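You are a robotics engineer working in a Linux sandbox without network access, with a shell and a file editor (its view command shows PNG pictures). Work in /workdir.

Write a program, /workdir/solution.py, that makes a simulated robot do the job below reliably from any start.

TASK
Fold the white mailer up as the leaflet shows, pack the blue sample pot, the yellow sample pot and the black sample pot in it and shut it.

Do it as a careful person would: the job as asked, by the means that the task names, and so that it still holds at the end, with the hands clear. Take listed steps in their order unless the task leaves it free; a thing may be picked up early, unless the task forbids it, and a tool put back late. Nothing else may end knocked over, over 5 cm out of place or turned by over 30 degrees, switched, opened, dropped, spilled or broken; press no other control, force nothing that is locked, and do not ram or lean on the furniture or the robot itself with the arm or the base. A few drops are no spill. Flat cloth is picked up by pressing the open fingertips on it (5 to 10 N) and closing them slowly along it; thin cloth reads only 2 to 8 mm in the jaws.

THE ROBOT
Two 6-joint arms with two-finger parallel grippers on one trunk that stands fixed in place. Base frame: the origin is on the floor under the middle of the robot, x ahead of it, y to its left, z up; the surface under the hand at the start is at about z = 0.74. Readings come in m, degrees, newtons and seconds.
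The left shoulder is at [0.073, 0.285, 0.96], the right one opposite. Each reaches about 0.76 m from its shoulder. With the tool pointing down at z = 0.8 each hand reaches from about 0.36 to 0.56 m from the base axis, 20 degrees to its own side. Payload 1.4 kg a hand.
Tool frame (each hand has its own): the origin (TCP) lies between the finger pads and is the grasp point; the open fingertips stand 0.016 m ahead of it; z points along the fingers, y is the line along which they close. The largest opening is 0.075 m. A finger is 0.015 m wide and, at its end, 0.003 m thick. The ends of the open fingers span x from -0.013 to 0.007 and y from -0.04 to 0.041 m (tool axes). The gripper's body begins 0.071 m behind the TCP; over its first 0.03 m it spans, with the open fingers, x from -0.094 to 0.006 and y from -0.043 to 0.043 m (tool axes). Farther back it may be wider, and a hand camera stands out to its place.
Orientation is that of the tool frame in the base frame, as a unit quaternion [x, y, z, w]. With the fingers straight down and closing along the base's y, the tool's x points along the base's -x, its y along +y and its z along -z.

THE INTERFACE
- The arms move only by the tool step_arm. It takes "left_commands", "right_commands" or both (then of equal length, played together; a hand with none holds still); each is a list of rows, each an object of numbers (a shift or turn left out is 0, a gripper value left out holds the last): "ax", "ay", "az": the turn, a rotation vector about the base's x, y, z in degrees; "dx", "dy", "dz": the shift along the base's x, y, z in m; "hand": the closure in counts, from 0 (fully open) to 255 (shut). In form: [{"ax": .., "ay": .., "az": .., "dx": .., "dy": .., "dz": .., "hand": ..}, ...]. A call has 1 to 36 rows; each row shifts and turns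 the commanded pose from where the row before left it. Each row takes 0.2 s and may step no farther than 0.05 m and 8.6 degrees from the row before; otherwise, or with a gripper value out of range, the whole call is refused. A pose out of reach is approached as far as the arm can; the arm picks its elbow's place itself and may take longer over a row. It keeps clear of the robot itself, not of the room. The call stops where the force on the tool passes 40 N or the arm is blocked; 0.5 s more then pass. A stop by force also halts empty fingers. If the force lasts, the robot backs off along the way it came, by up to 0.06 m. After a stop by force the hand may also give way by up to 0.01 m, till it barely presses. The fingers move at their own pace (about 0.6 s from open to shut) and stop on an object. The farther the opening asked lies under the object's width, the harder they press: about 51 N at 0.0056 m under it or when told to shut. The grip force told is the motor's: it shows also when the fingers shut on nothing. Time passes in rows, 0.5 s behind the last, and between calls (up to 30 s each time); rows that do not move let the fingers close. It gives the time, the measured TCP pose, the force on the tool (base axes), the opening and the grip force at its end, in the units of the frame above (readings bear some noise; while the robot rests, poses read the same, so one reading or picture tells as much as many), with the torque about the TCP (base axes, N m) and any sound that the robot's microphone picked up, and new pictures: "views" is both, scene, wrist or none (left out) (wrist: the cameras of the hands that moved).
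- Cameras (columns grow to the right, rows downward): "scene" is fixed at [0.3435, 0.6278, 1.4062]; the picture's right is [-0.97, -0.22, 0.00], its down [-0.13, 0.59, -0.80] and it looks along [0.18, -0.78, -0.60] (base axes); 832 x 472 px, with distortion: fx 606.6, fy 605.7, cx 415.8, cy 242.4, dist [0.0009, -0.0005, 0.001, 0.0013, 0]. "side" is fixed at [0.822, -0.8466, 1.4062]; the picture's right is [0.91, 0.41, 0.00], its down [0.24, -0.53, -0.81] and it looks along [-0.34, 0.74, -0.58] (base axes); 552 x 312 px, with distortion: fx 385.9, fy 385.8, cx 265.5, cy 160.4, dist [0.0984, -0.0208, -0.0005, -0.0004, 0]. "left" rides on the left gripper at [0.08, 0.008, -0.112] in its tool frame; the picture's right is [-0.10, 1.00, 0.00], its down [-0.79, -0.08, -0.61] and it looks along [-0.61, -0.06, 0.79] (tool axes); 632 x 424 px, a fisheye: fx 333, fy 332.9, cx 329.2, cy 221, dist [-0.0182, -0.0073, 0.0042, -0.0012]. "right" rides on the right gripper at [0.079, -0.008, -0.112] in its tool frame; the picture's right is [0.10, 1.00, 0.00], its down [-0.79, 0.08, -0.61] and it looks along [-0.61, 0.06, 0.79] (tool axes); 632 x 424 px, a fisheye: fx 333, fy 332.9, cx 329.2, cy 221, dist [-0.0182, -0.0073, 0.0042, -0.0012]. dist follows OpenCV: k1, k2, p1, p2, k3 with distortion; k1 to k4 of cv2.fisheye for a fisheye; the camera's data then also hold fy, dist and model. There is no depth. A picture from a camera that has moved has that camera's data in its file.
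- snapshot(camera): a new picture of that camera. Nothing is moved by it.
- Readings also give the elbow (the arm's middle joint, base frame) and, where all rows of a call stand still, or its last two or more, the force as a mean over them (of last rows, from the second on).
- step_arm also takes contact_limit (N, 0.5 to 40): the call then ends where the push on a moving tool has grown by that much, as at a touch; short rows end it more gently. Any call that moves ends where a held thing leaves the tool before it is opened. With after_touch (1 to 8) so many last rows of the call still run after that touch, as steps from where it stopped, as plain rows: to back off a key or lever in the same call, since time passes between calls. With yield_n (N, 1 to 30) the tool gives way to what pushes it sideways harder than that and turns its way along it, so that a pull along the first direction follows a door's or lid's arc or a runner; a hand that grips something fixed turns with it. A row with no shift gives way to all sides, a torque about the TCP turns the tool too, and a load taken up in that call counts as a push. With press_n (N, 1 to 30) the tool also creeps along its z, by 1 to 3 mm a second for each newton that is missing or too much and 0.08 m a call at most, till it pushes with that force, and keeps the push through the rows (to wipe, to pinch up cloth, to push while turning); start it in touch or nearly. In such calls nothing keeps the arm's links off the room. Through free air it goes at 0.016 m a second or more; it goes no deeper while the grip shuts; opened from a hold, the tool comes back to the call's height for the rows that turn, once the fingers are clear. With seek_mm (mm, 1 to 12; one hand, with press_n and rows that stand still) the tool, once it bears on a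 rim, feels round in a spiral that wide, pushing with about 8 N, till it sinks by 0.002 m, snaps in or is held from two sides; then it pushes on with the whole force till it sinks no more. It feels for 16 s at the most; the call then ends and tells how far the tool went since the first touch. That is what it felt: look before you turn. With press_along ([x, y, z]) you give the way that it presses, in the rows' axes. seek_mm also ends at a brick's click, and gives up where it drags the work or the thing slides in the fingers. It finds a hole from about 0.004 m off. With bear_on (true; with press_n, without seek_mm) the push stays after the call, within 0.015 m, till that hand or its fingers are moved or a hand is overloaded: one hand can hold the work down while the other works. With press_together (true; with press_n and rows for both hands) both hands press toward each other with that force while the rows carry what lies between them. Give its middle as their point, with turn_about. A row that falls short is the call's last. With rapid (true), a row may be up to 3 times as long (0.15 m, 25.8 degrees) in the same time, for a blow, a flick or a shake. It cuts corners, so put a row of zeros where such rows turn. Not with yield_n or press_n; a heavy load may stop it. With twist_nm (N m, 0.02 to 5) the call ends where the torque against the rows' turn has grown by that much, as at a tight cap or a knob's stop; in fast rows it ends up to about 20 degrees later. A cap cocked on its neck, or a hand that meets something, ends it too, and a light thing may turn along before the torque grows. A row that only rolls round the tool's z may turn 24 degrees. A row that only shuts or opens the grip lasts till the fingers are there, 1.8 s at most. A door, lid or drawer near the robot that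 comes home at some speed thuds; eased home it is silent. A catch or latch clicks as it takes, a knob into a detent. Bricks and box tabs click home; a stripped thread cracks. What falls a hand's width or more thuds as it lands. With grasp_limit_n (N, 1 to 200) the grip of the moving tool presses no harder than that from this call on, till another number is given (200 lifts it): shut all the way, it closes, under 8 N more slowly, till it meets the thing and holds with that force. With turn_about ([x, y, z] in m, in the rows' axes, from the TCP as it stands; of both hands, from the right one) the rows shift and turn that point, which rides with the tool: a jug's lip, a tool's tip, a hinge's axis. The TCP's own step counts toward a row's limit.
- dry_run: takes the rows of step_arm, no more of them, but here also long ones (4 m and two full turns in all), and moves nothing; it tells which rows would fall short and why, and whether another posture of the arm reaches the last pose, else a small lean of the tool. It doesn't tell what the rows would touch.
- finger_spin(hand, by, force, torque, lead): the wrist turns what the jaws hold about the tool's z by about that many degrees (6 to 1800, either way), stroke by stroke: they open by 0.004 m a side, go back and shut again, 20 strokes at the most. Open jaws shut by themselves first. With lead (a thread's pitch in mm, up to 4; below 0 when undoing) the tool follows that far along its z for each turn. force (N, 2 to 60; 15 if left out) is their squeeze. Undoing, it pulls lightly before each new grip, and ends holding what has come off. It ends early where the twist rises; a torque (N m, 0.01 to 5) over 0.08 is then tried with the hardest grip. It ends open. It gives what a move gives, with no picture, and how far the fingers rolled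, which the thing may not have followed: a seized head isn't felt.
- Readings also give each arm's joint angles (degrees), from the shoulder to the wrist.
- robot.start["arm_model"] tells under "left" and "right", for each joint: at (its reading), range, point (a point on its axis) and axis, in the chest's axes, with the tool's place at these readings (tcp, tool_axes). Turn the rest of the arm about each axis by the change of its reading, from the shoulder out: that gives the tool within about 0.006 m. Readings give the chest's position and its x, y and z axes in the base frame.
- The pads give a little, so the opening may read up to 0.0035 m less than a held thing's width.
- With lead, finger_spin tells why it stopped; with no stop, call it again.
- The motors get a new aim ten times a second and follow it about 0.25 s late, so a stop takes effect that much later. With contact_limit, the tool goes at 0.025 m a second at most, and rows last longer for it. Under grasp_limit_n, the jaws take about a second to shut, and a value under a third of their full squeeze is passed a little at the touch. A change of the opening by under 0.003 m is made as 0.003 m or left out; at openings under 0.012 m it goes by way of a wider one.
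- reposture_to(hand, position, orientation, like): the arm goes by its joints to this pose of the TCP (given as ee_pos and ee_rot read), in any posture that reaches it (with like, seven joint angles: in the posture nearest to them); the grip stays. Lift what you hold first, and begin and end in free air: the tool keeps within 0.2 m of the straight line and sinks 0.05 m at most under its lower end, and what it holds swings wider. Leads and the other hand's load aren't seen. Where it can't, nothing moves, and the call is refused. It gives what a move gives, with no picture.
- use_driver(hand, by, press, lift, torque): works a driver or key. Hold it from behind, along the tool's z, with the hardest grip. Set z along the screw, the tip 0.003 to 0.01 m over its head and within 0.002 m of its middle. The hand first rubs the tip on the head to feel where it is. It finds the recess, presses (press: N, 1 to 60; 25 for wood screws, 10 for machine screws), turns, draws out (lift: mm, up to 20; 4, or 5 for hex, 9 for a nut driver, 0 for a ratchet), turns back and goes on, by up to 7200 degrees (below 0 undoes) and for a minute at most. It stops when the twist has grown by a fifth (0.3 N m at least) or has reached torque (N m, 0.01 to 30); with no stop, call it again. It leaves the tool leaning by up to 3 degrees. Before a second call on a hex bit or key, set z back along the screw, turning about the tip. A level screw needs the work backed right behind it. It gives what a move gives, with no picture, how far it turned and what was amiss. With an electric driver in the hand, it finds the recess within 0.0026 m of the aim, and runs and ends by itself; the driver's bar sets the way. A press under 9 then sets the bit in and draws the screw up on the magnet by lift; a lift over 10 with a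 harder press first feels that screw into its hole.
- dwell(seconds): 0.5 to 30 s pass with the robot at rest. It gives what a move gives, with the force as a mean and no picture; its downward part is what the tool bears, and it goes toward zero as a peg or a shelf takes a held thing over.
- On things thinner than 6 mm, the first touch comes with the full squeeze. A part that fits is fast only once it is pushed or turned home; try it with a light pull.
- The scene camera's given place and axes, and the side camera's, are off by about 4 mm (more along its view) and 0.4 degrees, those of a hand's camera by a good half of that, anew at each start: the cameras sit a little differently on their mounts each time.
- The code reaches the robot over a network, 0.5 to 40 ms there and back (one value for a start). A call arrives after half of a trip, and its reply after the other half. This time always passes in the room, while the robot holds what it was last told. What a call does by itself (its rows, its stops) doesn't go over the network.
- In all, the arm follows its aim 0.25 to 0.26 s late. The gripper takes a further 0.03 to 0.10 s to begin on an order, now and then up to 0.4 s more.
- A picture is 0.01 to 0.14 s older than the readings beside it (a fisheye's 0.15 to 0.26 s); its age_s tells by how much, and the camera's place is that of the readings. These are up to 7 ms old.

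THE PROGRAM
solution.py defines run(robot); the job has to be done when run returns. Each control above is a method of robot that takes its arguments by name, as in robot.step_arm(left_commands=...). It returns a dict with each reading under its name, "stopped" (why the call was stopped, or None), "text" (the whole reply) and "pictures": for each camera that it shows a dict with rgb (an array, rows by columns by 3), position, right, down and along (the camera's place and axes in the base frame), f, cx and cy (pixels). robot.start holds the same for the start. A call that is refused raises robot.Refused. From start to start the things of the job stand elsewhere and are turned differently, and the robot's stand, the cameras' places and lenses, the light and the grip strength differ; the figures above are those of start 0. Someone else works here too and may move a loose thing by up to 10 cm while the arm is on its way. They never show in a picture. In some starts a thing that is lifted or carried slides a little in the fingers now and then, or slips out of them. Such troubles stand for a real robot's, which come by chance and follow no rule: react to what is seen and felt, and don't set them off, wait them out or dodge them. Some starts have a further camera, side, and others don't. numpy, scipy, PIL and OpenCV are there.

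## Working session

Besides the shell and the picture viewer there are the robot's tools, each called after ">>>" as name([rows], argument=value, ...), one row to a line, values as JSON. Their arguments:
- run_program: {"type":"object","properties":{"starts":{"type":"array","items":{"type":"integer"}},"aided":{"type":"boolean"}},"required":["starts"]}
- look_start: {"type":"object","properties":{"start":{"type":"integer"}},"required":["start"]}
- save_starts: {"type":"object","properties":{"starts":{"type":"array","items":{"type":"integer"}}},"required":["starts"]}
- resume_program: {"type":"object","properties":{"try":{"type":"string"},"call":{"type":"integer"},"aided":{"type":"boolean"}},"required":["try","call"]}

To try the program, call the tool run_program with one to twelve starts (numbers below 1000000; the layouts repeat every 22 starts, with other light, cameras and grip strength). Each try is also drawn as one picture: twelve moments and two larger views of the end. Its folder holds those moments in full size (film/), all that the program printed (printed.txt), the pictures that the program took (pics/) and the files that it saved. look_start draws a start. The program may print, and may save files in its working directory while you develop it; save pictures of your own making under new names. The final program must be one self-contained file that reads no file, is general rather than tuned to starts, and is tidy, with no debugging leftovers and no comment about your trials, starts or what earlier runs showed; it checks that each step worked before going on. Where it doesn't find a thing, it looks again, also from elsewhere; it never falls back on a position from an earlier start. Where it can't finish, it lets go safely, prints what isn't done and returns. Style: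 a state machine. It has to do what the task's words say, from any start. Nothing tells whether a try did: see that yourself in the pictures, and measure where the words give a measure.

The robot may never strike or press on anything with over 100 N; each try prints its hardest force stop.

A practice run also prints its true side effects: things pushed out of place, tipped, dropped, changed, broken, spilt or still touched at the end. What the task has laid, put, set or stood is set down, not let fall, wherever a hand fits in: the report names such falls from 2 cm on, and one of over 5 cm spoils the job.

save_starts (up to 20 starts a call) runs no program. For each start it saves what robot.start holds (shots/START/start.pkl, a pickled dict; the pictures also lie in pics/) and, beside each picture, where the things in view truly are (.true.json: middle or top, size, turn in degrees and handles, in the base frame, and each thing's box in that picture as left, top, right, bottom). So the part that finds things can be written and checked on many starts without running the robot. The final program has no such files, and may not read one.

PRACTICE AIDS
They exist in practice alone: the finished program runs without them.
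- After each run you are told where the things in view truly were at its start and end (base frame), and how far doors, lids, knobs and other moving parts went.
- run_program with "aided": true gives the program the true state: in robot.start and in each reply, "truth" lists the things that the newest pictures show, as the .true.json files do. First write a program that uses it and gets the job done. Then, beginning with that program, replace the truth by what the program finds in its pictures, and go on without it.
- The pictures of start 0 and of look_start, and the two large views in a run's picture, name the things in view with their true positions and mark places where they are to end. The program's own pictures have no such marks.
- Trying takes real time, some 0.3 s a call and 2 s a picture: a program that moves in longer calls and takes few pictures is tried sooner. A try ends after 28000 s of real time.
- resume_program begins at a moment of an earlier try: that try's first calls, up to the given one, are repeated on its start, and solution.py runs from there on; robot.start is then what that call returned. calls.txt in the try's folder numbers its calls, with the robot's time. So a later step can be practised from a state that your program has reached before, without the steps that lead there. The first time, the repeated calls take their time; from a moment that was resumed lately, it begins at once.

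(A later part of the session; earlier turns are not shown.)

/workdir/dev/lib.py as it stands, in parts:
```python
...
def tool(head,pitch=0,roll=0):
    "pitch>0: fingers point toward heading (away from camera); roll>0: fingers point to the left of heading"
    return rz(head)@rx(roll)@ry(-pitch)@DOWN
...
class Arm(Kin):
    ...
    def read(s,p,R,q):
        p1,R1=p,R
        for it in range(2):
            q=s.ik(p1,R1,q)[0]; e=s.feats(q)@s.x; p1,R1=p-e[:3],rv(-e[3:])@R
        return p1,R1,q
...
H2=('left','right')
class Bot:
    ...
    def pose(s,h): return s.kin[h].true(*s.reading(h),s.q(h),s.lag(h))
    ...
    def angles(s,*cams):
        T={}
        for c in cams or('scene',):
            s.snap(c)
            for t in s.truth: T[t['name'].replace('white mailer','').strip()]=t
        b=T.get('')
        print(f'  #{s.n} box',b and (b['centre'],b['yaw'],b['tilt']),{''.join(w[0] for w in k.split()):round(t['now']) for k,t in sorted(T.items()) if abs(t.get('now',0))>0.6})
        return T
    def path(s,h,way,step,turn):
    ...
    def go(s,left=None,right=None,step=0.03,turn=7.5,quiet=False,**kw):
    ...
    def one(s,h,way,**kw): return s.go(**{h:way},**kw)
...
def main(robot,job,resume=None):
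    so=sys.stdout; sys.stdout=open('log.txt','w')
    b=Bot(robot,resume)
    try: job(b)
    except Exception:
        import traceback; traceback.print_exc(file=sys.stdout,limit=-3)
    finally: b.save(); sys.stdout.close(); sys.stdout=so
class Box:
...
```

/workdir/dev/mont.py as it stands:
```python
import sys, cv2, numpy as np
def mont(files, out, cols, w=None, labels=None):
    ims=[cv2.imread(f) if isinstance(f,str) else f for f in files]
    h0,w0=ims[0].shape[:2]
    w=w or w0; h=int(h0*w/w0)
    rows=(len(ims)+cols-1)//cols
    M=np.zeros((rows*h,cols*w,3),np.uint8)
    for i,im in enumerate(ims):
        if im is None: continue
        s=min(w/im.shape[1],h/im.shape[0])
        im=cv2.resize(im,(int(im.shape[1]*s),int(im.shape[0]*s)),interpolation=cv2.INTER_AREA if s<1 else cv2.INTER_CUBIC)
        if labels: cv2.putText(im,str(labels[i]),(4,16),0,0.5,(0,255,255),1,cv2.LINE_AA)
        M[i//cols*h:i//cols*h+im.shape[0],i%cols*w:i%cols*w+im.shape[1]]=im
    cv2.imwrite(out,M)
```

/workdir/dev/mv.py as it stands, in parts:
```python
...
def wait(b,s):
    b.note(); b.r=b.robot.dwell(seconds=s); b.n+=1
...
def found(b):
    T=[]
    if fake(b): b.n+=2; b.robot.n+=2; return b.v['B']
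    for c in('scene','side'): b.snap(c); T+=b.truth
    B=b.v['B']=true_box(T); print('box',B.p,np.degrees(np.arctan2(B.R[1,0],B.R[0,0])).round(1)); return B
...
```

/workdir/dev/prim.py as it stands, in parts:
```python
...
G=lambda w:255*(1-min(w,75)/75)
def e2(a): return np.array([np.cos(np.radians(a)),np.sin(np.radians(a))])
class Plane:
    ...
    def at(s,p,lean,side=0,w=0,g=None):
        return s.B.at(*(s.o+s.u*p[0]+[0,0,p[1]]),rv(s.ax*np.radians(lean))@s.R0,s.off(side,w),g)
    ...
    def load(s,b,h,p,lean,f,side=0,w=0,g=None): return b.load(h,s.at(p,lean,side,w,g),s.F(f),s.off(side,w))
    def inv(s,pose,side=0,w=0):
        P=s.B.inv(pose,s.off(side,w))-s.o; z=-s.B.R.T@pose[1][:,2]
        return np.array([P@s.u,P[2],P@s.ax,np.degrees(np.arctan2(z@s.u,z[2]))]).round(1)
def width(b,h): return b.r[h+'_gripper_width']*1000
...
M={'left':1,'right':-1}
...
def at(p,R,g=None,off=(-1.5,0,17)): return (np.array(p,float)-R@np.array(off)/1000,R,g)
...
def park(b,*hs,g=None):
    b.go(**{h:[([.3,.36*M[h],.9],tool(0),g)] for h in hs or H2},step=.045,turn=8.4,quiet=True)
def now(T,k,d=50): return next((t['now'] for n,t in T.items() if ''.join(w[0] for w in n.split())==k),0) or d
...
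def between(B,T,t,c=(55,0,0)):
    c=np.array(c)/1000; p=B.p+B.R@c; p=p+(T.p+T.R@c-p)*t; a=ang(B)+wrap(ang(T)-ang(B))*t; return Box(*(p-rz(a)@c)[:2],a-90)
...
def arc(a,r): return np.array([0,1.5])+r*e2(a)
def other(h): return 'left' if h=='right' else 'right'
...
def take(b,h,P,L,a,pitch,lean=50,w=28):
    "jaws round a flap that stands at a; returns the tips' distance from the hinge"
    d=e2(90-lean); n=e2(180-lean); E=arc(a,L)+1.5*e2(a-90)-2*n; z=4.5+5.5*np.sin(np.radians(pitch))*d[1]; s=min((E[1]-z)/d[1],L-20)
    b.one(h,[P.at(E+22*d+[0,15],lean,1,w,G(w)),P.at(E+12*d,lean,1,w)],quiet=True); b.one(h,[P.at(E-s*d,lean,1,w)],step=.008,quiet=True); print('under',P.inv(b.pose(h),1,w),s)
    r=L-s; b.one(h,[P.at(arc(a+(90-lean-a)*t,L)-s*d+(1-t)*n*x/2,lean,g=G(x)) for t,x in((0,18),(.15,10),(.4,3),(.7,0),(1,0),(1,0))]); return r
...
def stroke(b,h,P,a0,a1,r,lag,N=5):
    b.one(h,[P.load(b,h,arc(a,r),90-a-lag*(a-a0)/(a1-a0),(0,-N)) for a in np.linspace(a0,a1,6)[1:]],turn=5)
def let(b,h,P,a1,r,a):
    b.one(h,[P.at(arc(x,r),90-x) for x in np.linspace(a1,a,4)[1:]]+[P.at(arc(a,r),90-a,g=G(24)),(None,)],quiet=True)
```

```bash
cd /workdir; cat >> dev/prim.py <<'E'
def pinch(b,h,pl,L,to,pitch=0,N=18,sq=4,roll=4,steps=(.2,.6,1),dbg=True):
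    "one pinch from hinge to edge, rolled up by to degrees; True if the edge stayed on the pad"
    P=pl(0); u=max(L+5-75,-11); w=L+5-u
    b.one(h,[P.at((u,45),2,-1,w,G(w)),P.at((u,13),2,-1,w)],quiet=True)
    b.one(h,[P.at((u,3),roll,-1,w),P.load(b,h,(u,3),roll,(0,-N),-1,w)],step=.006,quiet=True); print('B',P.inv(b.pose(h),-1,w),'A',P.inv(b.pose(h),1,w))
    b.one(h,[(None,None,255)],grasp_limit_n=sq,quiet=True); w=w0=width(b,h); u=P.inv(b.pose(h),-1,w)[0]; print('w',w,'B',P.inv(b.pose(h),-1,w),'A',P.inv(b.pose(h),1,w))
    for t in steps:
        b.one(h,[pl(pitch*t).load(b,h,(u,3),-to*t,(0,-N),-1,w)],turn=4,quiet=True); w=width(b,h); print('  B',P.inv(b.pose(h),-1,w),'A',P.inv(b.pose(h),1,w),w,end='')
        if dbg: b.angles(h)
        if w<L-3: break
    a=to*t; Q=pl(pitch*t)
    b.one(h,[Q.load(b,h,(u,3),-a,(0,-N),-1,w,0),Q.load(b,h,(u,3),-a*.7,(0,-N/2),-1,75),Q.at((u,8),-a*.5,-1,75),P.at((u,45),0,-1,75)],grasp_limit_n=200,quiet=True)
    return w>L-3
E
cat > solution.py <<'E'
import sys; sys.path.insert(0,'/workdir/dev')
from prim import *
def run(robot): main(robot,job,resume=('046_start4',116))
def job(b):
    B=b.v['B']
    h='right'; pl=lambda p:Plane(B,(-61.5,35),(-1,0),-90,p)
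    for k in range(2): print(pinch(b,h,pl,62.8,35,10)); b.angles(h); B=found(b)
    park(b,h)
    h='left'; pl=lambda p:Plane(B,(244,20),(1,0),-90,p)
    for k in range(2): print(pinch(b,h,pl,56.7,40,5)); b.angles(h); B=found(b)
E
python3 dev/fake.py 4
```

```text
calls 153 ok
```

>>> resume_program(try="046_start4", call=116, aided=true)

```text
start 4: the program ran to its end; ended at 225 s after 47 calls; force stops 0; side effects: none; picture: runs/050_start4/film.png
truly, at the start (base frame, m): white mailer middle [0.427, -0.021, 0.741], turned -105.0 degrees; blue sample pot middle [0.575, 0.373, 0.752], turned 164.0 degrees; white mailer inside top [0.431, -0.022, 0.743], turned -105.0 degrees; yellow sample pot middle [0.455, -0.353, 0.752], turned 140.0 degrees; black sample pot middle [0.515, -0.263, 0.752], turned 137.0 degrees; white mailer right inner wall middle [0.377, -0.209, 0.741], turned to 0.0 degrees (shut 90.0, open 0.0); white mailer right wall top middle [0.386, -0.176, 0.741], turned to 0.0 degrees (shut 90.0, open 0.0); white mailer left front ear middle [0.369, 0.116, 0.741], turned to -0.0 degrees (shut 90.0, open 0.0); white mailer right outer wall middle [0.395, -0.142, 0.741], turned to 0.0 degrees (shut 90.0, open 0.0); white mailer right front ear middle [0.308, -0.111, 0.741], turned to -0.0 degrees (shut 90.0, open 0.0); white mailer front wall middle [0.338, 0.003, 0.741], turned to 0.0 degrees (shut 90.0, open 0.0); white mailer right back ear middle [0.486, -0.158, 0.741], turned to 0.0 degrees (shut 90.0, open 0.0); white mailer left outer wall middle [0.459, 0.1, 0.741], turned to 0.0 degrees (shut 90.0, open 0.0); white mailer left wall top middle [0.468, 0.133, 0.741], turned to 0.0 degrees (shut 90.0, open 0.0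); white mailer left inner wall middle [0.477, 0.166, 0.741], turned to 0.0 degrees (shut 90.0, open 0.0); white mailer back wall middle [0.517, -0.045, 0.741], turned to -0.0 degrees (shut 90.0, open 0.0)
truly, at the end (base frame, m): white mailer middle [0.4, -0.096, 0.742], turned -3.0 degrees; blue sample pot middle [0.575, 0.373, 0.752], turned 164.0 degrees; white mailer inside top [0.4, -0.092, 0.743], turned -3.0 degrees; yellow sample pot middle [0.455, -0.353, 0.752], turned 140.0 degrees; black sample pot middle [0.363, -0.425, 0.752], turned 110.0 degrees; white mailer tuck flap middle [0.416, 0.175, 0.748], turned to 12.4 degrees (shut 90.0, open 0.0); white mailer lid middle [0.41, 0.088, 0.742], turned to 0.0 degrees (shut 90.0, open 0.0); white mailer left lid wing middle [0.305, 0.095, 0.742], turned to 0.6 degrees (shut 90.0, open 0.0); white mailer right lid wing middle [0.516, 0.083, 0.742], turned to 0.3 degrees (shut 90.0, open 0.0); white mailer back wall middle [0.405, -0.003, 0.742], turned to -0.1 degrees (shut 90.0, open 0.0); white mailer left back ear middle [0.288, 0.003, 0.742], turned to 0.3 degrees (shut 90.0, open 0.0); white mailer right back ear middle [0.522, -0.011, 0.742], turned to 0.3 degrees (shut 90.0, open 0.0); white mailer left front ear middle [0.277, -0.18, 0.747], turned to 0.3 degrees (shut 90.0, open 0.0); white mailer front wall middle [0.394, -0.188, 0.748], turned to 11.1 degrees (shut 90.0, open 0.0); white mailer left outer wall middle [0.275, -0.089, 0.741], turned to -0.1 degrees (shut 90.0, open 0.0); white mailer left wall top middle [0.24, -0.086, 0.741], turned to 0.1 degrees (shut 90.0, open 0.0)
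truly, parts that move: white mailer right inner wall turns from 90 (shut) to 0 (open) degrees: 0 at the start, 0 to 0 on the way, 0 at the end; white mailer right wall top turns from 90 (shut) to 0 (open) degrees: 0 at the start, 0 to 0.1 on the way, 0 at the end; white mailer left front ear turns from 90 (shut) to 0 (open) degrees: -0 at the start, -0 to 0.3 on the way, 0.3 at the end; white mailer right outer wall turns from 90 (shut) to 0 (open) degrees: 0 at the start, 0 to 0.2 on the way, 0.2 at the end; white mailer right front ear turns from 90 (shut) to 0 (open) degrees: -0 at the start, -0 to 0.3 on the way, 0.3 at the end; white mailer front wall turns from 90 (shut) to 0 (open) degrees: 0 at the start, 0 to 36 on the way, 11.1 at the end; white mailer right back ear turns from 90 (shut) to 0 (open) degrees: 0 at the start, 0 to 0.3 on the way, 0.3 at the end; white mailer left outer wall turns from 90 (shut) to 0 (open) degrees: 0 at the start, -0.1 to 0.4 on the way, -0.1 at the end
```

```bash
cd /workdir; python3 dev/v.py -k right,left -c 4 -w 320
```

```text
/workdir/runs/050_start4
B [-6.3  0.3  1.1  1.8] A [68.7 -2.   1.2  1.8]
w 68.1 B [-1.6 -0.1  1.   1.6] A [66.5 -1.9  1.1  1.6]
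  B [-1.   0.8  0.7 -5.4] A [49.5  5.6  0.7 -5.4] 50.7  #121 box ([0.401, -0.094, 0.742], -3.0, 0) {}
False
  #123 box ([0.4, -0.094, 0.742], -4.0, 0) {}
box [ 0.4   -0.094  0.74 ] 86.3
B [-5.7  0.4 -0.3  1.8] A [69.2 -2.  -0.3  1.8]
w 65.5 B [ 1.9  0.2 -0.1  1.7] A [67.4 -1.7 -0.4  1.7]
  B [ 2.8  0.9 -0.1 -6.1] A [64.9  7.5 -0.4 -6.1] 62.5  #130 box ([0.4, -0.098, 0.741], -3.0, 0) {'fw': 8}
  B [  2.3   1.5   0.5 -20.1] A [ 60.7  22.8   0.1 -20.1] 62.199999999999996  #132 box ([0.4, -0.098, 0.741], -3.0, 0) {'fw': 22}
  B [  1.9   2.6   0.9 -34.3] A [ 50.5  35.7   0.5 -34.3] 58.8  #134 box ([0.401, -0.097, 0.741], -4.0, 0) {'fw': 36}
False
  #136 box ([0.4, -0.097, 0.742], -4.0, 0) {'fw': 11}
box [ 0.4   -0.097  0.74 ] 86.1
B [-12.9   0.2   0.8   1.7] A [59.7 -1.9  0.4  1.7]
w 69.9 B [-11.2   0.2   0.8   1.7] A [58.6 -1.9  0.4  1.7]
  B [-8.5  0.5  0.3 -7.5] A [56.5  9.   0.5 -7.5] 65.5  #144 box ([0.4, -0.095, 0.742], -4.0, 0) {'fw': 11, 'tf': 10}
  B [ -5.5   1.4  -0.7 -24. ] A [ 41.5  22.3  -0.6 -24. ] 51.4  #146 box ([0.4, -0.096, 0.742], -4.0, 0) {'fw': 11, 'tf': 4}
False
  #148 box ([0.4, -0.097, 0.742], -3.0, 0) {'fw': 11, 'tf': 4}
box [ 0.4   -0.097  0.74 ] 86.6
B [-11.6   0.5  -0.2   1.7] A [61.1 -1.7 -0.5  1.7]
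w 68.4 B [-8.2  0.2  0.2  1.7] A [60.1 -1.8 -0.2  1.7]
  B [-4.5  0.4 -0.2 -7.7] A [58.9  8.9  0.  -7.7] 64.0  #155 box ([0.4, -0.093, 0.742], -4.0, 0) {'fw': 11, 'tf': 11}
  B [ -2.8   1.3  -1.5 -23.6] A [ 52.8  25.6  -1.  -23.6] 60.699999999999996  #157 box ([0.4, -0.094, 0.742], -4.0, 0) {'fw': 11, 'tf': 29}
  B [ -2.4   1.8  -1.1 -39.4] A [ 31.1  29.3  -0.8 -39.4] 43.3  #159 box ([0.4, -0.095, 0.742], -4.0, 0) {'fw': 11, 'tf': 12}
False
  #161 box ([0.4, -0.096, 0.742], -3.0, 0) {'fw': 11, 'tf': 12}
box [ 0.4   -0.096  0.74 ] 86.8
```

```bash
cd /workdir; python3 - <<'E'
s=open('dev/prim.py').read(); s=s[:s.index('def pinch(b')]
s+='''def grip(b,h,N,g=255): b.one(h,[(None,None,g)],grasp_limit_n=N,quiet=True); return width(b,h)
def pinch(b,h,pl,L,a,to,pitch=0,N=20,sq=(12,7,12),dbg=True,top=45):
    "one pinch from hinge to edge of a flap resting at a, rolled up by to degrees; True if the edge stayed on the pad"
    P=pl(0); E=L*np.cos(np.radians(a)); u=max(E+4-75,-8); w=E+4-u; roll=4 if a<3 else 0
    show=lambda s:dbg and print(s,'B',P.inv(b.pose(h),-1,width(b,h)),'A',P.inv(b.pose(h),1,width(b,h)),width(b,h).__round__(1),end='')
    b.one(h,[P.at((u,top),2,-1,w,G(w)),P.at((u,13),2,-1,w)],quiet=True)
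    b.one(h,[P.at((u,3),roll,-1,w),P.load(b,h,(u,3),roll,(0,-N),-1,w)],step=.006,quiet=True); show('down')
    w=grip(b,h,sq[0]); show(' shut'); print(); u=P.inv(b.pose(h),-1,w)[0]
    for (t,turn),S in zip(((15,2.5),(to,5)),sq[1:]):
        b.one(h,[(None,None,255),pl(pitch*t/to).load(b,h,(u,3),-t,(0,-N),-1,w)],turn=turn,grasp_limit_n=S,quiet=True); w=width(b,h); show('   ')
        if dbg: b.angles(h)
        if w<L-7: break
    Q=pl(pitch*t/to)
    b.one(h,[Q.load(b,h,(u,3),-t,(0,-N),-1,w,0),Q.load(b,h,(u,3),-t*.7,(0,-N/2),-1,75),Q.at((u,8),-t*.5,-1,75),P.at((u,25),0,-1,75)],grasp_limit_n=200,quiet=True)
    return w>L-7
'''
open('dev/prim.py','w').write(s)
E
cat > solution.py <<'E'
import sys; sys.path.insert(0,'/workdir/dev')
from prim import *
def run(robot): main(robot,job,resume=('046_start4',116))
def job(b):
    B=b.v['B']
    h='right'; pl=lambda p:Plane(B,(-61.5,35),(-1,0),-90,p); a=0
    for k in range(2): print(pinch(b,h,pl,62.8,a,36,10)); a=now(b.angles(h),'fw',.1); B=found(b)
    park(b,h)
    h='left'; pl=lambda p:Plane(B,(244,20),(1,0),-90,p); a=0
    for k in range(2): print(pinch(b,h,pl,56.7,a,40,5)); a=now(b.angles(h),'tf',.1); B=found(b)
E
python3 dev/fake.py 4
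```

```text
calls 153 ok
```

>>> resume_program(try="046_start4", call=116, aided=true)

```text
start 4: the program ran to its end; ended at 228 s after 45 calls; force stops 0; side effects: none; picture: runs/051_start4/film.png
truly, at the start (base frame, m): white mailer middle [0.427, -0.021, 0.741], turned -105.0 degrees; blue sample pot middle [0.575, 0.373, 0.752], turned 164.0 degrees; white mailer inside top [0.431, -0.022, 0.743], turned -105.0 degrees; yellow sample pot middle [0.455, -0.353, 0.752], turned 140.0 degrees; black sample pot middle [0.515, -0.263, 0.752], turned 137.0 degrees; white mailer right inner wall middle [0.377, -0.209, 0.741], turned to 0.0 degrees (shut 90.0, open 0.0); white mailer right wall top middle [0.386, -0.176, 0.741], turned to 0.0 degrees (shut 90.0, open 0.0); white mailer left front ear middle [0.369, 0.116, 0.741], turned to -0.0 degrees (shut 90.0, open 0.0); white mailer right outer wall middle [0.395, -0.142, 0.741], turned to 0.0 degrees (shut 90.0, open 0.0); white mailer right front ear middle [0.308, -0.111, 0.741], turned to -0.0 degrees (shut 90.0, open 0.0); white mailer front wall middle [0.338, 0.003, 0.741], turned to 0.0 degrees (shut 90.0, open 0.0); white mailer right back ear middle [0.486, -0.158, 0.741], turned to 0.0 degrees (shut 90.0, open 0.0); white mailer left outer wall middle [0.459, 0.1, 0.741], turned to 0.0 degrees (shut 90.0, open 0.0); white mailer left wall top middle [0.468, 0.133, 0.741], turned to 0.0 degrees (shut 90.0, open 0.0); white mailer left inner wall middle [0.477, 0.166, 0.741], turned to 0.0 degrees (shut 90.0, open 0.0); white mailer back wall middle [0.517, -0.045, 0.741], turned to -0.0 degrees (shut 90.0, open 0.0)
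truly, at the end (base frame, m): white mailer middle [0.401, -0.091, 0.742], turned -3.0 degrees; blue sample pot middle [0.575, 0.373, 0.752], turned 164.0 degrees; white mailer inside top [0.401, -0.087, 0.743], turned -3.0 degrees; yellow sample pot middle [0.455, -0.353, 0.752], turned 140.0 degrees; black sample pot middle [0.363, -0.425, 0.752], turned 110.0 degrees; white mailer tuck flap middle [0.417, 0.178, 0.754], turned to 27.3 degrees (shut 90.0, open 0.0); white mailer lid middle [0.412, 0.094, 0.742], turned to -0.0 degrees (shut 90.0, open 0.0); white mailer left lid wing middle [0.307, 0.101, 0.742], turned to 0.2 degrees (shut 90.0, open 0.0); white mailer right lid wing middle [0.517, 0.088, 0.742], turned to 0.2 degrees (shut 90.0, open 0.0); white mailer back wall middle [0.406, 0.002, 0.742], turned to -0.0 degrees (shut 90.0, open 0.0); white mailer left back ear middle [0.289, 0.008, 0.742], turned to 0.2 degrees (shut 90.0, open 0.0); white mailer right back ear middle [0.523, -0.006, 0.742], turned to 0.3 degrees (shut 90.0, open 0.0); white mailer left front ear middle [0.278, -0.173, 0.752], turned to 0.1 degrees (shut 90.0, open 0.0); white mailer front wall middle [0.395, -0.181, 0.753], turned to 21.2 degrees (shut 90.0, open 0.0); white mailer left outer wall middle [0.276, -0.083, 0.742], turned to -0.0 degrees (shut 90.0, open 0.0); white mailer left wall top middle [0.241, -0.081, 0.742], turned to 0.0 degrees (shut 90.0, open 0.0)
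truly, parts that move: white mailer right inner wall turns from 90 (shut) to 0 (open) degrees: 0 at the start, 0 to 0 on the way, 0 at the end; white mailer right wall top turns from 90 (shut) to 0 (open) degrees: 0 at the start, 0 to 0.1 on the way, 0 at the end; white mailer left front ear turns from 90 (shut) to 0 (open) degrees: -0 at the start, -0 to 0.1 on the way, 0.1 at the end; white mailer right outer wall turns from 90 (shut) to 0 (open) degrees: 0 at the start, 0 to 0.4 on the way, 0.2 at the end; white mailer right front ear turns from 90 (shut) to 0 (open) degrees: -0 at the start, -0 to 0.2 on the way, 0.2 at the end; white mailer front wall turns from 90 (shut) to 0 (open) degrees: 0 at the start, 0 to 52.3 on the way, 21.2 at the end; white mailer right back ear turns from 90 (shut) to 0 (open) degrees: 0 at the start, 0 to 0.3 on the way, 0.3 at the end; white mailer left outer wall turns from 90 (shut) to 0 (open) degrees: 0 at the start, 0 to 0.2 on the way, -0 at the end
```

```bash
cd /workdir; python3 dev/v.py -k right,left -c 4 -w 320
```

```text
/workdir/runs/051_start4
down B [-6.8 -0.5  0.1  1.4] A [67.2 -2.3  0.2  1.4] 74.0 shut B [-1.5 -0.3  0.7  1.6] A [66.2 -2.2  0.9  1.6] 67.7
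    B [ -3.2   0.9   0.7 -14.1] A [ 61.8  17.2   0.7 -14.1] 67.0  #121 box ([0.401, -0.093, 0.741], -4.0, 0) {'fw': 18}
    B [  0.4   2.    2.1 -35. ] A [ 41.6  30.7   1.7 -35. ] 50.3  #123 box ([0.401, -0.092, 0.742], -4.0, 0) {'fw': 14}
False
  #125 box ([0.401, -0.092, 0.742], -4.0, 0) {'fw': 14}
box [ 0.401 -0.092  0.74 ] 86.1
down B [-6.6 -0.5 -2.  -0.7] A [68.1  0.5 -1.8 -0.7] 74.7 shut B [-6.  -0.2 -2.2 -0. ] A [61.  -0.2 -2.  -0. ] 67.0
    B [ -1.8   0.9  -1.1 -14.9] A [ 55.8  16.2  -0.8 -14.9] 59.6  #132 box ([0.401, -0.091, 0.742], -4.0, 0) {'fw': 30}
    B [ -2.6   2.    1.3 -36.1] A [ 44.   36.1   1.3 -36.1] 57.7  #134 box ([0.401, -0.091, 0.741], -4.0, 0) {'fw': 52}
True
  #136 box ([0.401, -0.091, 0.742], -4.0, 0) {'fw': 21}
box [ 0.401 -0.091  0.74 ] 86.1
down B [-9.  -0.1  0.3  1.7] A [59.8 -2.1 -0.1  1.7] 68.8 shut B [-4.4  0.   0.1  1.8] A [58.1 -2.   0.1  1.8] 62.5
    B [ -4.3   0.5  -0.5 -13.6] A [ 55.8  15.   -0.2 -13.6] 61.8  #144 box ([0.401, -0.089, 0.742], -4.0, 0) {'fw': 21, 'tf': 18}
    B [  0.3   1.6  -1.1 -39.5] A [ 41.4  35.6  -0.9 -39.5] 53.3  #146 box ([0.401, -0.091, 0.742], -4.0, 0) {'fw': 21, 'tf': 42}
True
  #148 box ([0.401, -0.091, 0.742], -4.0, 0) {'fw': 21, 'tf': 17}
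box [ 0.401 -0.091  0.74 ] 86.1
down B [-5.6  0.  -0.5 -0.3] A [60.3  0.4 -0.5 -0.3] 65.9 shut B [-4.4 -0.2 -0.6  0.4] A [55.2 -0.6 -0.4  0.4] 59.6
    B [ -3.6   1.   -0.6 -14.1] A [ 51.3  14.8  -0.5 -14.1] 56.6  #155 box ([0.401, -0.091, 0.742], -4.0, 0) {'fw': 21, 'tf': 34}
    B [ -1.1   1.2  -1.9 -39.8] A [ 38.2  34.   -1.9 -39.8] 51.1  #157 box ([0.401, -0.091, 0.742], -4.0, 0) {'fw': 21, 'tf': 60}
True
  #159 box ([0.401, -0.091, 0.742], -3.0, 0) {'fw': 21, 'tf': 27}
box [ 0.401 -0.091  0.74 ] 86.8
```

```bash
cd /workdir; tail -3 runs/051_start4/calls.txt | cut -c1-150; cat dev/plan.py dev/scan.py dev/shape.py; cat runs/047_start4/solution.py
```

```text
159 227.8 s snapshot
160 227.8 s snapshot
161 227.9 s snapshot
import sys; sys.path.insert(0,'/workdir/dev')
from shape import *
from box import *
import itertools
st=pickle.load(open('/workdir/shots/4/start.pkl','rb')); K={h:Kin(st,h) for h in H2}
B=Box(.432,0,-90)
BODY=[boxv((-.2,.13),(-.42,.42),(.82,.92))]
def body(h,way,w=0):
    "pieces, joint margin"
    q,e,m=K[h].ik(*way[:2]); return arm(K[h],q,w/1000,h),(m if e<1e-4 else -e*1000)
def fin(R,w,side):
    "offset of the pad tip of the finger that lies toward side (box axes)"
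    return (-3,np.sign(R[:,1]@side)*w/2,16)
def report(L=None,R=None,A=None,skip=(),B=B):
    out=[];S={}
    for h,x in zip(H2,(L,R)):
        if x is None: continue
        S[h],m=body(h,*x); o=f'{h[0]}: j{m:.0f} body{dist(S[h][:13],BODY)[0]*1000:.0f} tab{min(p[:,2].min() for p in S[h][8:])*1000-740:.0f}'
        if A is not None:
            d={k:dist(S[h],[P],.012) for k,P in panels(A,B).items() if k not in skip}; o+=' '+' '.join(f'{k}:{v[0]*1000:.0f}/{v[1]}' for k,v in d.items() if v[1] is not None)
        out.append(o)
    if len(S)==2: d=dist(*S.values()); out.append(f'hh{d[0]*1000:.0f} {d[1:]}')
    return ' | '.join(out)
def draw(L=None,R=None,A={},eye=(-.6,-.3,.5),size=420,span=.5,B=B,c=None):
    e=np.array(eye,float); e/=np.linalg.norm(e); r=np.cross([0,0,1],e) if abs(e[2])<.999 else np.array([0,-1.,0]); r/=np.linalg.norm(r); u=np.cross(e,r); c=B.p+[0,0,.06] if c is None else c
    items=[(P,(235,235,235) if k!='base' else (200,220,235)) for k,P in panels(A,B).items()]
    for h,x,col in zip(H2,(L,R),((220,140,90),(90,140,230))):
        if x is not None: items+=[(P,col) for P in body(h,*x)[0][:15]]
    im=np.full((size,size,3),(90,130,90),np.uint8); zb=np.full((size,size),-9.); yy,xx=np.mgrid[:size,:size]; k=size/span
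    for P,col in items:
        Q=np.c_[(P-c)@r*k+size/2,size/2-(P-c)@u*k,(P-c)@e*k]; H=ConvexHull(Q,qhull_options='QJ')
        for s,eq in zip(H.simplices,H.equations):
            if eq[2]<=1e-3: continue
            m=np.zeros((size,size),np.uint8); cv2.fillConvexPoly(m,(Q[s,:2]*16).astype(np.int32),1,8,4); i=np.nonzero(m)
            z=np.clip(-(eq[0]*i[1]+eq[1]*i[0]+eq[3])/eq[2],Q[s,2].min(),Q[s,2].max())/k; ok=z>zb[i]; i=(i[0][ok],i[1][ok]); zb[i]=z[ok]; im[i]=np.array(col)*(.62+.38*(eq[:3]@[.35,-.6,.72]))
    return im
def show(ims,c=4):
    ims=list(ims)+[0*ims[0]]*(-len(ims)%c); cv2.imwrite('/workdir/dev/m2.png',np.vstack([np.hstack(ims[i:i+c]) for i in range(0,len(ims),c)]))
from plan import *
from prim import *
Q0={'right':(None,np.radians([60,0,110,0,60,-60])),'left':(None,np.radians([-60,0,110,0,120,60]))}
def sc(h,w,wd=10):
    k=K[h]; best=None
    for q0 in Q0[h]:
        q,e,m=k.ik(*w[:2],q0)
        if e<1e-4: best=(q,m); break
    if best is None: return -9
    S=arm(k,best[0],wd/1000,h); return min(best[1],dist(S[8:13],BODY,.04)[0]*500)
def best(opts):
    b=(-99,None)
    for name,h,W in opts:
        s=99
        for w in W():
            s=min(s,sc(h,w))
            if s<=b[0] or s<0: break
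        if s>b[0]: b=(s,name)
    return f'{b[0]:.0f}{b[1]}'
def fw(B):
    o=[(f'{h[0]}{p}',h,lambda h=h,m=m,p=p:[Plane(B,(-61.5,-m*40),(-1,0),m*90,p).at(*a) for a in(((60,5),40),((-15,16),-55))]) for h,m in(('right',1),('left',-1)) for p in(15,25,35)]
    return best(o)
def ear(B,h,m):
    return best([(f'/{p}',h,lambda p=p:[Plane(B,(92,-m*90),(0,-m),0,p).at(*a) for a in(((52,5),40),((-25,24),-52))]) for p in(15,25,35)])
def flap(B,h,m):
    P=Plane(B,(0,-m*93),(0,-m),0,12); return best([('',h,lambda:[P.at(*a) for a in(((121,5),42),((66,3),-30),((0,110),-5))])])
if __name__=='__main__':
  for yaw in(0,15,30,45,60):
    for x in(.35,.38,.41):
      for y in(-.06,0,.06):
        B=Box(x,y,yaw-90); print(yaw,x,y,'fw',fw(B),'ears',ear(B,'right',1),ear(B,'left',-1),'flaps',flap(B,'right',1),flap(B,'left',-1),flush=True)
"convex pieces of the arm, for offline planning"
import numpy as np
from scipy.spatial import ConvexHull, cKDTree
from lib import *
def boxv(x,y,z): return np.array([(a,b,c) for a in x for b in y for c in z],float)
def cyl(a,b,r,n=12):
    a,b=np.array(a,float),np.array(b,float); d=(b-a)/np.linalg.norm(b-a); u=np.cross(d,[.3,.5,.8]); u/=np.linalg.norm(u); v=np.cross(d,u)
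    t=np.arange(n)*2*np.pi/n; ring=r*(np.outer(np.cos(t),u)+np.outer(np.sin(t),v)); return np.vstack([a+ring,b+ring])
SEC=[(17,-7,4,2.5),(-8,-27,5,6.5),(-40,-55,6,20),(-50,-72,6,24),(-58,-94,6,24),(-70,-94,6,24)]
def hand(w,side):
    out=[]
    for s in(1,-1):
        S=[boxv((x0,x1),(s*w*500,s*(w*500+t)),(z,)) for z,x0,x1,t in SEC]
        out+=[np.vstack(S[:2]),np.vstack(S[1:3]),np.vstack(S[2:4]),np.vstack(S[3:])]
    cy=8 if side=='left' else -8
    out+=[boxv((-94,6),(-43,43),(-100,-70)),cyl((-42.6,0,-100),(-42.6,0,-200),29),boxv((-15,80),(-5,5),(-126,-116)),boxv((-12,12),(-12,12),(-12,12))@ry(-38).T+(89,cy,-121)]
    return [o/1000 for o in out]
def arm(K,q,w,side):
    p,R,P,A=K.fk(q,True); out=[o@R.T+p for o in hand(w,side)]
    c=p+R@[-.0426,0,-.168]; d=P[4]-c; d=A[4]*np.sign(d@A[4])
    out+=[cyl(c+d*.035,c+d*.098,.033),cyl(P[3]-A[3]*.036,P[3]+A[3]*.036,.034),cyl(P[3],c+d*.02,.025)]
    f=P[3]-P[2]; f/=np.linalg.norm(f); up=np.cross(A[2],f); up*=np.sign(up[2])
    out+=[cyl(P[2]+up*.058,P[3],.032),cyl(P[1],P[2],.036),cyl(P[2]-A[2]*.045,P[2]+A[2]*.045,.045)]
    return out
def gjk(A,B):
    "distance of two convex vertex sets (Frank-Wolfe with exact simplex solve)"
    from scipy.optimize import nnls
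    v=A.mean(0)-B.mean(0); W=[]
    for it in range(25):
        w=A[np.argmin(A@v)]-B[np.argmax(B@v)]
        if W and v@v-v@w<1e-8: break
        W.append(w); M=np.array(W); l,_=nnls(np.vstack([M.T,np.ones(len(W))]),np.array([0,0,0,1.])); l/=l.sum(); v=l@M; W=[x for x,k in zip(W,l) if k>0]
        if v@v<1e-10: return 0.
    return np.linalg.norm(v)
def dist(As,Bs,far=.06):
    ca=np.array([a.mean(0) for a in As]); cb=np.array([a.mean(0) for a in Bs]); ra=np.array([np.linalg.norm(a-c,axis=1).max() for a,c in zip(As,ca)]); rb=np.array([np.linalg.norm(a-c,axis=1).max() for a,c in zip(Bs,cb)])
    L=np.linalg.norm(ca[:,None]-cb[None],axis=-1)-ra[:,None]-rb[None]; best=(far,None,None)
    for k in np.argsort(L.ravel()):
        i,j=divmod(k,len(Bs))
        if L[i,j]>best[0]: break
        d=gjk(As[i],Bs[j])
        if d<best[0]: best=(d,int(i),int(j))
        if d==0: break
    return best
import sys; sys.path.insert(0,'/workdir/dev')
from prim import *
def run(robot): main(robot,job,resume=('046_start4',116))
def job(b):
    B=b.v['B']
    h='right'; pl=lambda p:Plane(B,(-61.5,35),(-1,0),-90,p)
    pinch_up(b,h,pl(0),62.8); b.angles(h); B=found(b); P=pl(20); H=holder(b,'left',B,20,35)
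    take(b,h,P,62.8,20,H); b.angles(h); unhold(b,'left',H); stroke(b,h,P,48,90,20,4); b.angles(h)
    stroke(b,h,P,90,138,20,8,7); b.angles(h); wait(b,20); b.angles(h); let(b,h,P,138,20,80); b.one(h,[P.at(arc(80,110),10)]); b.angles(h,'side')
    B=found(b); park(b,'right')
    h='left'; pl=lambda p:Plane(B,(244,20),(1,0),-90,p)
    pinch_up(b,h,pl(0),56.7); b.angles(h); B=found(b); P=pl(15); H=holder(b,'right',B,170,20)
    take(b,h,P,56.7,15,H); b.angles(h); unhold(b,'right',H); stroke(b,h,P,48,100,20,5); b.angles(h);let(b,h,P,100,20,52); b.one(h,[P.at(arc(52,110),30)]); b.angles(h,'side')
```

```bash
cd /workdir; cat >> dev/prim.py <<'E'
def tow(b,h,B,T,X,Y,R,Z=38):
    w=lambda C,Z,g=None:C.at(X,Y,Z,R,(-1.5,0,17),g)
    b.one(h,[w(B,100,G(40)),w(B,Z)+(.015,)],quiet=True); grip(b,h,200)
    b.one(h,[w(between(B,T,t,(X,Y,0)),Z) for t in np.linspace(0,1,7)[1:]],step=.015,turn=5,quiet=True)
    b.one(h,[(None,None,G(30)),(None,),w(T,100)],quiet=True); b.v['B']=T
def fold(b,h,pl,L,a,to,pitch,rest,hold=0,key='',N=7):
    P=pl(pitch); r=take(b,h,P,L,a,pitch); b.angles(h)
    stroke(b,h,P,40,90,r,5); 
    if to>90: stroke(b,h,pl(pitch+5),90,to,r,(to-90)/5,N); b.angles(h)
    if hold: wait(b,hold)
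    let(b,h,P,to,r,rest); b.one(h,[P.at(arc(rest,L+25),90-rest),P.at(arc(rest,L+25)+[0,30],0)],quiet=True); return b.angles(h)
E
cat > solution.py <<'E'
import sys; sys.path.insert(0,'/workdir/dev')
from prim import *
def run(robot): main(robot,job,resume=('051_start4',161))
def job(b):
    B=b.v['B']
    fold(b,'left',lambda p:Plane(B,(244,20),(1,0),-90,p),56.7,27,100,15,52); park(b,'left'); B=found(b)
    fold(b,'right',lambda p:Plane(B,(-61.5,35),(-1,0),-90,p),62.8,21,143,20,84,20); B=found(b)
    tow(b,'right',B,Box(.38,-.05,-90),-61.5,-70,tool(-90,0)); park(b,'right'); B=found(b); b.angles('side')
E
python3 dev/fake.py 4
```

```text
calls 195 ok#190/18 {'reach right': (-4, 17, array([ 29.,  18., 129.,  30.,  89., 118.]), array([ 0.318, -0.112,  0.798]))}
#191/5 {'reach right': (-4, 1, array([ 29.,  18., 129.,  30.,  89., 118.]), array([ 0.318, -0.111,  0.798]))}
```

```bash
cd /workdir; sed -i 's/Box(.38,-.05,-90)/Box(.38,-.075,-87)/' solution.py; python3 dev/fake.py 4
```

```text
calls 195 ok
```

>>> resume_program(try="051_start4", call=161, aided=true)

```text
start 4: the program ran to its end; ended at 297 s after 34 calls; force stops 0; side effects: none; picture: runs/052_start4/film.png
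truly, at the start (base frame, m): white mailer middle [0.427, -0.021, 0.741], turned -105.0 degrees; blue sample pot middle [0.575, 0.373, 0.752], turned 164.0 degrees; white mailer inside top [0.431, -0.022, 0.743], turned -105.0 degrees; yellow sample pot middle [0.455, -0.353, 0.752], turned 140.0 degrees; black sample pot middle [0.515, -0.263, 0.752], turned 137.0 degrees; white mailer right inner wall middle [0.377, -0.209, 0.741], turned to 0.0 degrees (shut 90.0, open 0.0); white mailer right wall top middle [0.386, -0.176, 0.741], turned to 0.0 degrees (shut 90.0, open 0.0); white mailer left front ear middle [0.369, 0.116, 0.741], turned to -0.0 degrees (shut 90.0, open 0.0); white mailer right outer wall middle [0.395, -0.142, 0.741], turned to 0.0 degrees (shut 90.0, open 0.0); white mailer right front ear middle [0.308, -0.111, 0.741], turned to -0.0 degrees (shut 90.0, open 0.0); white mailer front wall middle [0.338, 0.003, 0.741], turned to 0.0 degrees (shut 90.0, open 0.0); white mailer right back ear middle [0.486, -0.158, 0.741], turned to 0.0 degrees (shut 90.0, open 0.0); white mailer left outer wall middle [0.459, 0.1, 0.741], turned to 0.0 degrees (shut 90.0, open 0.0); white mailer left wall top middle [0.468, 0.133, 0.741], turned to 0.0 degrees (shut 90.0, open 0.0); white mailer left inner wall middle [0.477, 0.166, 0.741], turned to 0.0 degrees (shut 90.0, open 0.0); white mailer back wall middle [0.517, -0.045, 0.741], turned to -0.0 degrees (shut 90.0, open 0.0)
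truly, at the end (base frame, m): white mailer middle [0.388, -0.076, 0.742], turned -87.0 degrees; blue sample pot middle [0.575, 0.373, 0.752], turned 164.0 degrees; white mailer inside top [0.392, -0.076, 0.743], turned -87.0 degrees; yellow sample pot middle [0.455, -0.353, 0.752], turned 140.0 degrees; black sample pot middle [0.363, -0.425, 0.752], turned 110.0 degrees; white mailer right inner wall middle [0.398, -0.27, 0.742], turned to -0.0 degrees (shut 90.0, open 0.0); white mailer right front ear middle [0.326, -0.196, 0.772], turned to -12.9 degrees (shut 90.0, open 0.0); white mailer right wall top middle [0.397, -0.236, 0.742], turned to 0.1 degrees (shut 90.0, open 0.0); white mailer right outer wall middle [0.395, -0.201, 0.742], turned to 0.3 degrees (shut 90.0, open 0.0); white mailer right back ear middle [0.486, -0.189, 0.742], turned to 1.2 degrees (shut 90.0, open 0.0); white mailer left inner wall middle [0.378, 0.118, 0.742], turned to -0.0 degrees (shut 90.0, open 0.0); white mailer front wall middle [0.326, -0.08, 0.773], turned to 88.4 degrees (shut 90.0, open 0.0); white mailer left wall top middle [0.38, 0.083, 0.742], turned to -0.0 degrees (shut 90.0, open 0.0); white mailer left front ear middle [0.314, 0.037, 0.772], turned to -13.0 degrees (shut 90.0, open 0.0); white mailer left outer wall middle [0.382, 0.049, 0.742], turned to 0.2 degrees (shut 90.0, open 0.0); white mailer right lid wing middle [0.579, -0.172, 0.742], turned to 1.3 degrees (shut 90.0, open 0.0)
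truly, parts that move: white mailer right inner wall turns from 90 (shut) to 0 (open) degrees: 0 at the start, 0 to 0 on the way, -0 at the end; white mailer right wall top turns from 90 (shut) to 0 (open) degrees: 0 at the start, 0 to 0.1 on the way, 0.1 at the end; white mailer left front ear turns from 90 (shut) to 0 (open) degrees: -0 at the start, -27.8 to 0.1 on the way, -13 at the end; white mailer right outer wall turns from 90 (shut) to 0 (open) degrees: 0 at the start, 0 to 0.6 on the way, 0.3 at the end; white mailer right front ear turns from 90 (shut) to 0 (open) degrees: -0 at the start, -27.8 to 0.2 on the way, -12.9 at the end; white mailer front wall turns from 90 (shut) to 0 (open) degrees: 0 at the start, 0 to 148.1 on the way, 88.4 at the end; white mailer right back ear turns from 90 (shut) to 0 (open) degrees: 0 at the start, 0 to 1.3 on the way, 1.2 at the end; white mailer left outer wall turns from 90 (shut) to 0 (open) degrees: 0 at the start, -0.5 to 1 on the way, 0.2 at the end
```

```bash
cd /workdir; python3 dev/v.py -k right,left,side -c 5 -w 320
```

```text
/workdir/runs/052_start4
under [30.   9.6 -2.2 50.4] 29.492870059476157
#164 l (262 18 22) e=(-3 -0 2) F=(1 -1 -1) w=2.2
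  #165 box ([0.4, -0.095, 0.742], -3.0, 0) {'fw': 21, 'tf': 37}
#166 l (237 17 33) e=(-9 -12 13) F=(1 1 6) w=2.2
#167 l (234 17 34) e=(-8 -18 20) F=(2 -1 8) w=2.2
  #168 box ([0.399, -0.095, 0.744], -4.0, 1) {'fw': 21, 'lbe': 1, 'llw': 2, 'low': 1, 'tf': 99}
  #171 box ([0.397, -0.093, 0.742], -5.0, 0) {'fw': 21, 'lbe': 1, 'llw': 1, 'rbe': 1, 'rlw': 1, 'tf': 50}
box [ 0.397 -0.093  0.74 ] 84.9
under [42.7  9.1  0.8 50.3] 23.901974410788938
#177 r (-89 35 32) e=(3 1 4) F=(-0 -1 -0) w=3.0
  #178 box ([0.396, -0.09, 0.742], -5.0, 1) {'fw': 36, 'lbe': 1, 'rbe': 1}
#179 r (-55 34 45) e=(11 -11 13) F=(-3 1 4) w=3.0
#180 r (-14 26 26) e=(6 -13 32) F=(-7 1 12) w=3.3
  #181 box ([0.403, -0.081, 0.742], -4.0, 0) {'fw': 144, 'lbe': 1, 'lfe': -13, 'rbe': 1, 'rfe': -13}
  #185 box ([0.407, -0.096, 0.742], -6.0, 0) {'fw': 87, 'lbe': 1, 'lfe': -13, 'rbe': 1, 'rfe': -13}
box [ 0.407 -0.096  0.74 ] 83.8
box [ 0.388 -0.076  0.74 ] 3.1
  #195 box ([0.388, -0.076, 0.742], -87.0, 0) {'fw': 88, 'lfe': -13, 'rbe': 1, 'rfe': -13, 'rlw': 1}
```

View /workdir/dev/m1.png

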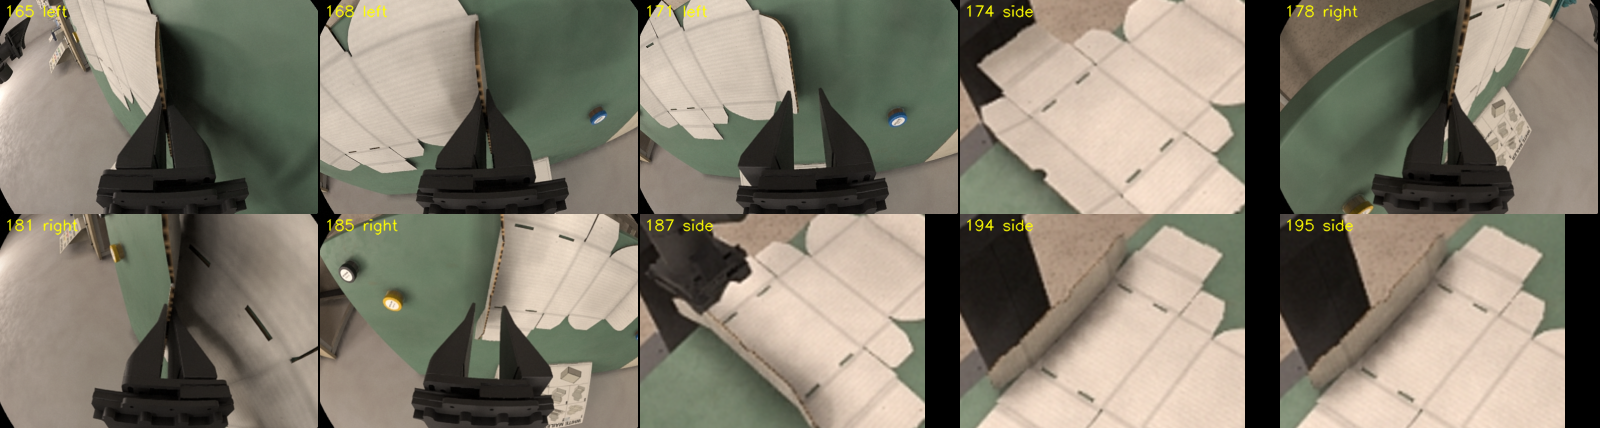

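```bash
cd /workdir; cat >> dev/prim.py <<'E'
def lift(b,h,pl,L,key,to=36,pitch=10,want=18,dbg=False):
    "pl(B,pitch)"
    a=0
    for k in range(3):
        B=b.v['B']; ok=pinch(b,h,lambda p:pl(B,p),L,a,to,pitch,dbg=dbg); T=b.angles(h); a=sum(now(T,x,.01) for x in key.split()); B=found(b); print(ok)
        if a>=want: return a
def front_ears(b,B,to=150,r=36,Z=34):
    def w(h,a,Z,g=None,a2=None):
        m=M[h]; d=m*(90-a); p=np.array([-61.5,90*m])+r*e2(d); pitch=np.interp(a,[60,150],[0,25])
        return B.at(*p,Z,tool(m*(90-(a if a2 is None else a2)),pitch),(-1.5,0,17),g)
    b.go(**{h:[w(h,-10,100,G(40),8),w(h,-10,Z,None,8)+(.015,)] for h in H2},quiet=True)
    b.go(**{h:[w(h,8,Z,255),(None,),(None,)] for h in H2})
    b.go(**{h:[w(h,a,Z) for a in np.linspace(8,to,12)[1:]] for h in H2}); b.angles('side'); wait(b,8)
    b.go(**{h:[w(h,a,Z) for a in np.linspace(to,86,5)[1:]]+[w(h,86,Z,G(24)),(None,),w(h,86,100)] for h in H2},quiet=True); b.angles('side')
E
cat > solution.py <<'E'
import sys; sys.path.insert(0,'/workdir/dev')
from prim import *
def run(robot): main(robot,job,resume=('052_start4',195))
def job(b):
    for h in('right','left'):
        m=M[h]; pl=lambda B,p:Plane(B,(88,90*m),(0,m),0,p)
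        a=lift(b,h,pl,56,h[0]+'be',dbg=h=='right') or 20; B=b.v['B']
        fold(b,h,lambda p:pl(B,p),56,a,143,20,80,6); B=found(b)
        if h=='right':
            park(b,h); tow(b,'left',B,Box(.38,.07,-93),-61.5,70,tool(75,0)); found(b)
    tow(b,'left',B,Box(.38,0,-90),-61.5,70,tool(75,0)); park(b); B=found(b)
    front_ears(b,B); park(b); found(b)
E
python3 dev/fake.py 4
```

```text
calls 296 ok#237/18 {'reach left': (-21, 15, array([ 44.,  32., 101.,  47.,  89., 118.]), array([ 0.322, -0.01 ,  0.823]))}
#238/1 {'reach left': (-21, 0, array([ 44.,  34., 103.,  43.,  89., 118.]), array([ 0.322, -0.01 ,  0.798]))}
#239/12 {'reach left': (-14, 0, array([ 43.,  33., 106.,  41.,  89., 118.]), array([0.322, 0.003, 0.798]))}
#289/22 {'hh': (0, 15, (12, 12))}
#292/17 {'hh': (0, 0, (8, 8))}
```

```bash
cd /workdir; python3 - <<'E'
s=open('dev/prim.py').read(); s=s[:s.index('def front_ears')]
s+='''def wall(B,h,Z,g=None,Y=72,pitch=28): return B.at(-61.5,Y*M[h],Z,tool(-90*M[h],pitch),(-1.5,0,17),g)
def front_ear(b,h,B,T,to=150,r=36,Z=34):
    o=other(h); m=M[h]
    def w(a,Z,g=None,a2=None):
        p=np.array([-61.5,90*m])+r*e2(m*(90-a)); pitch=np.interp(a,[60,150],[0,25])
        return B.at(*p,Z,tool(m*(90-(a if a2 is None else a2)),pitch),(-1.5,0,17),g)
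    b.go(**{h:[w(-10,100,G(40),8)],o:[wall(B,o,100,G(30))]},quiet=True); b.go(**{h:[w(-10,Z,None,8)],o:[wall(B,o,38)]},step=.015,quiet=True)
    b.go(**{h:[w(8,Z,255),(None,),(None,)],o:[(None,None,255)]})
    b.one(h,[w(a,Z) for a in np.linspace(8,to,12)[1:]]); b.angles('side'); wait(b,8)
    b.one(h,[w(a,Z) for a in np.linspace(to,86,5)[1:]]+[w(86,Z,G(24)),(None,),w(86,100)],quiet=True); b.angles('side'); park(b,h)
    b.one(o,[wall(T,o,38)],step=.015,quiet=True); b.one(o,[(None,None,G(30)),(None,),wall(T,o,100)],quiet=True); b.v['B']=T
'''
open('dev/prim.py','w').write(s)
E
cat > solution.py <<'E'
import sys; sys.path.insert(0,'/workdir/dev')
from prim import *
def run(robot): main(robot,job,resume=('052_start4',195))
def job(b):
    for h,y in(('right',.07),('left',0)):
        m=M[h]; pl=lambda B,p:Plane(B,(88,90*m),(0,m),0,p)
        a=lift(b,h,pl,56,h[0]+'be',dbg=h=='right') or 20; B=b.v['B']
        fold(b,h,lambda p:pl(B,p),56,a,143,20,80,6); B=found(b)
        front_ear(b,h,B,Box(.38,y,-90)); B=found(b)
    park(b); found(b)
E
python3 dev/fake.py 4
```

```text
calls 301 ok#278/14 {'reach left': (-9, 13, array([ 42.,  92.,  26.,  88., 146.,  45.]), array([0.447, 0.114, 0.736]))}
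```

```bash
cd /workdir; sed -i "s/('right',.07)/('right',.09)/; s/56,a,143,20,80,6/56,a,143,23,80,6/" solution.py; python3 dev/fake.py 4
```

```text
calls 301 ok
```

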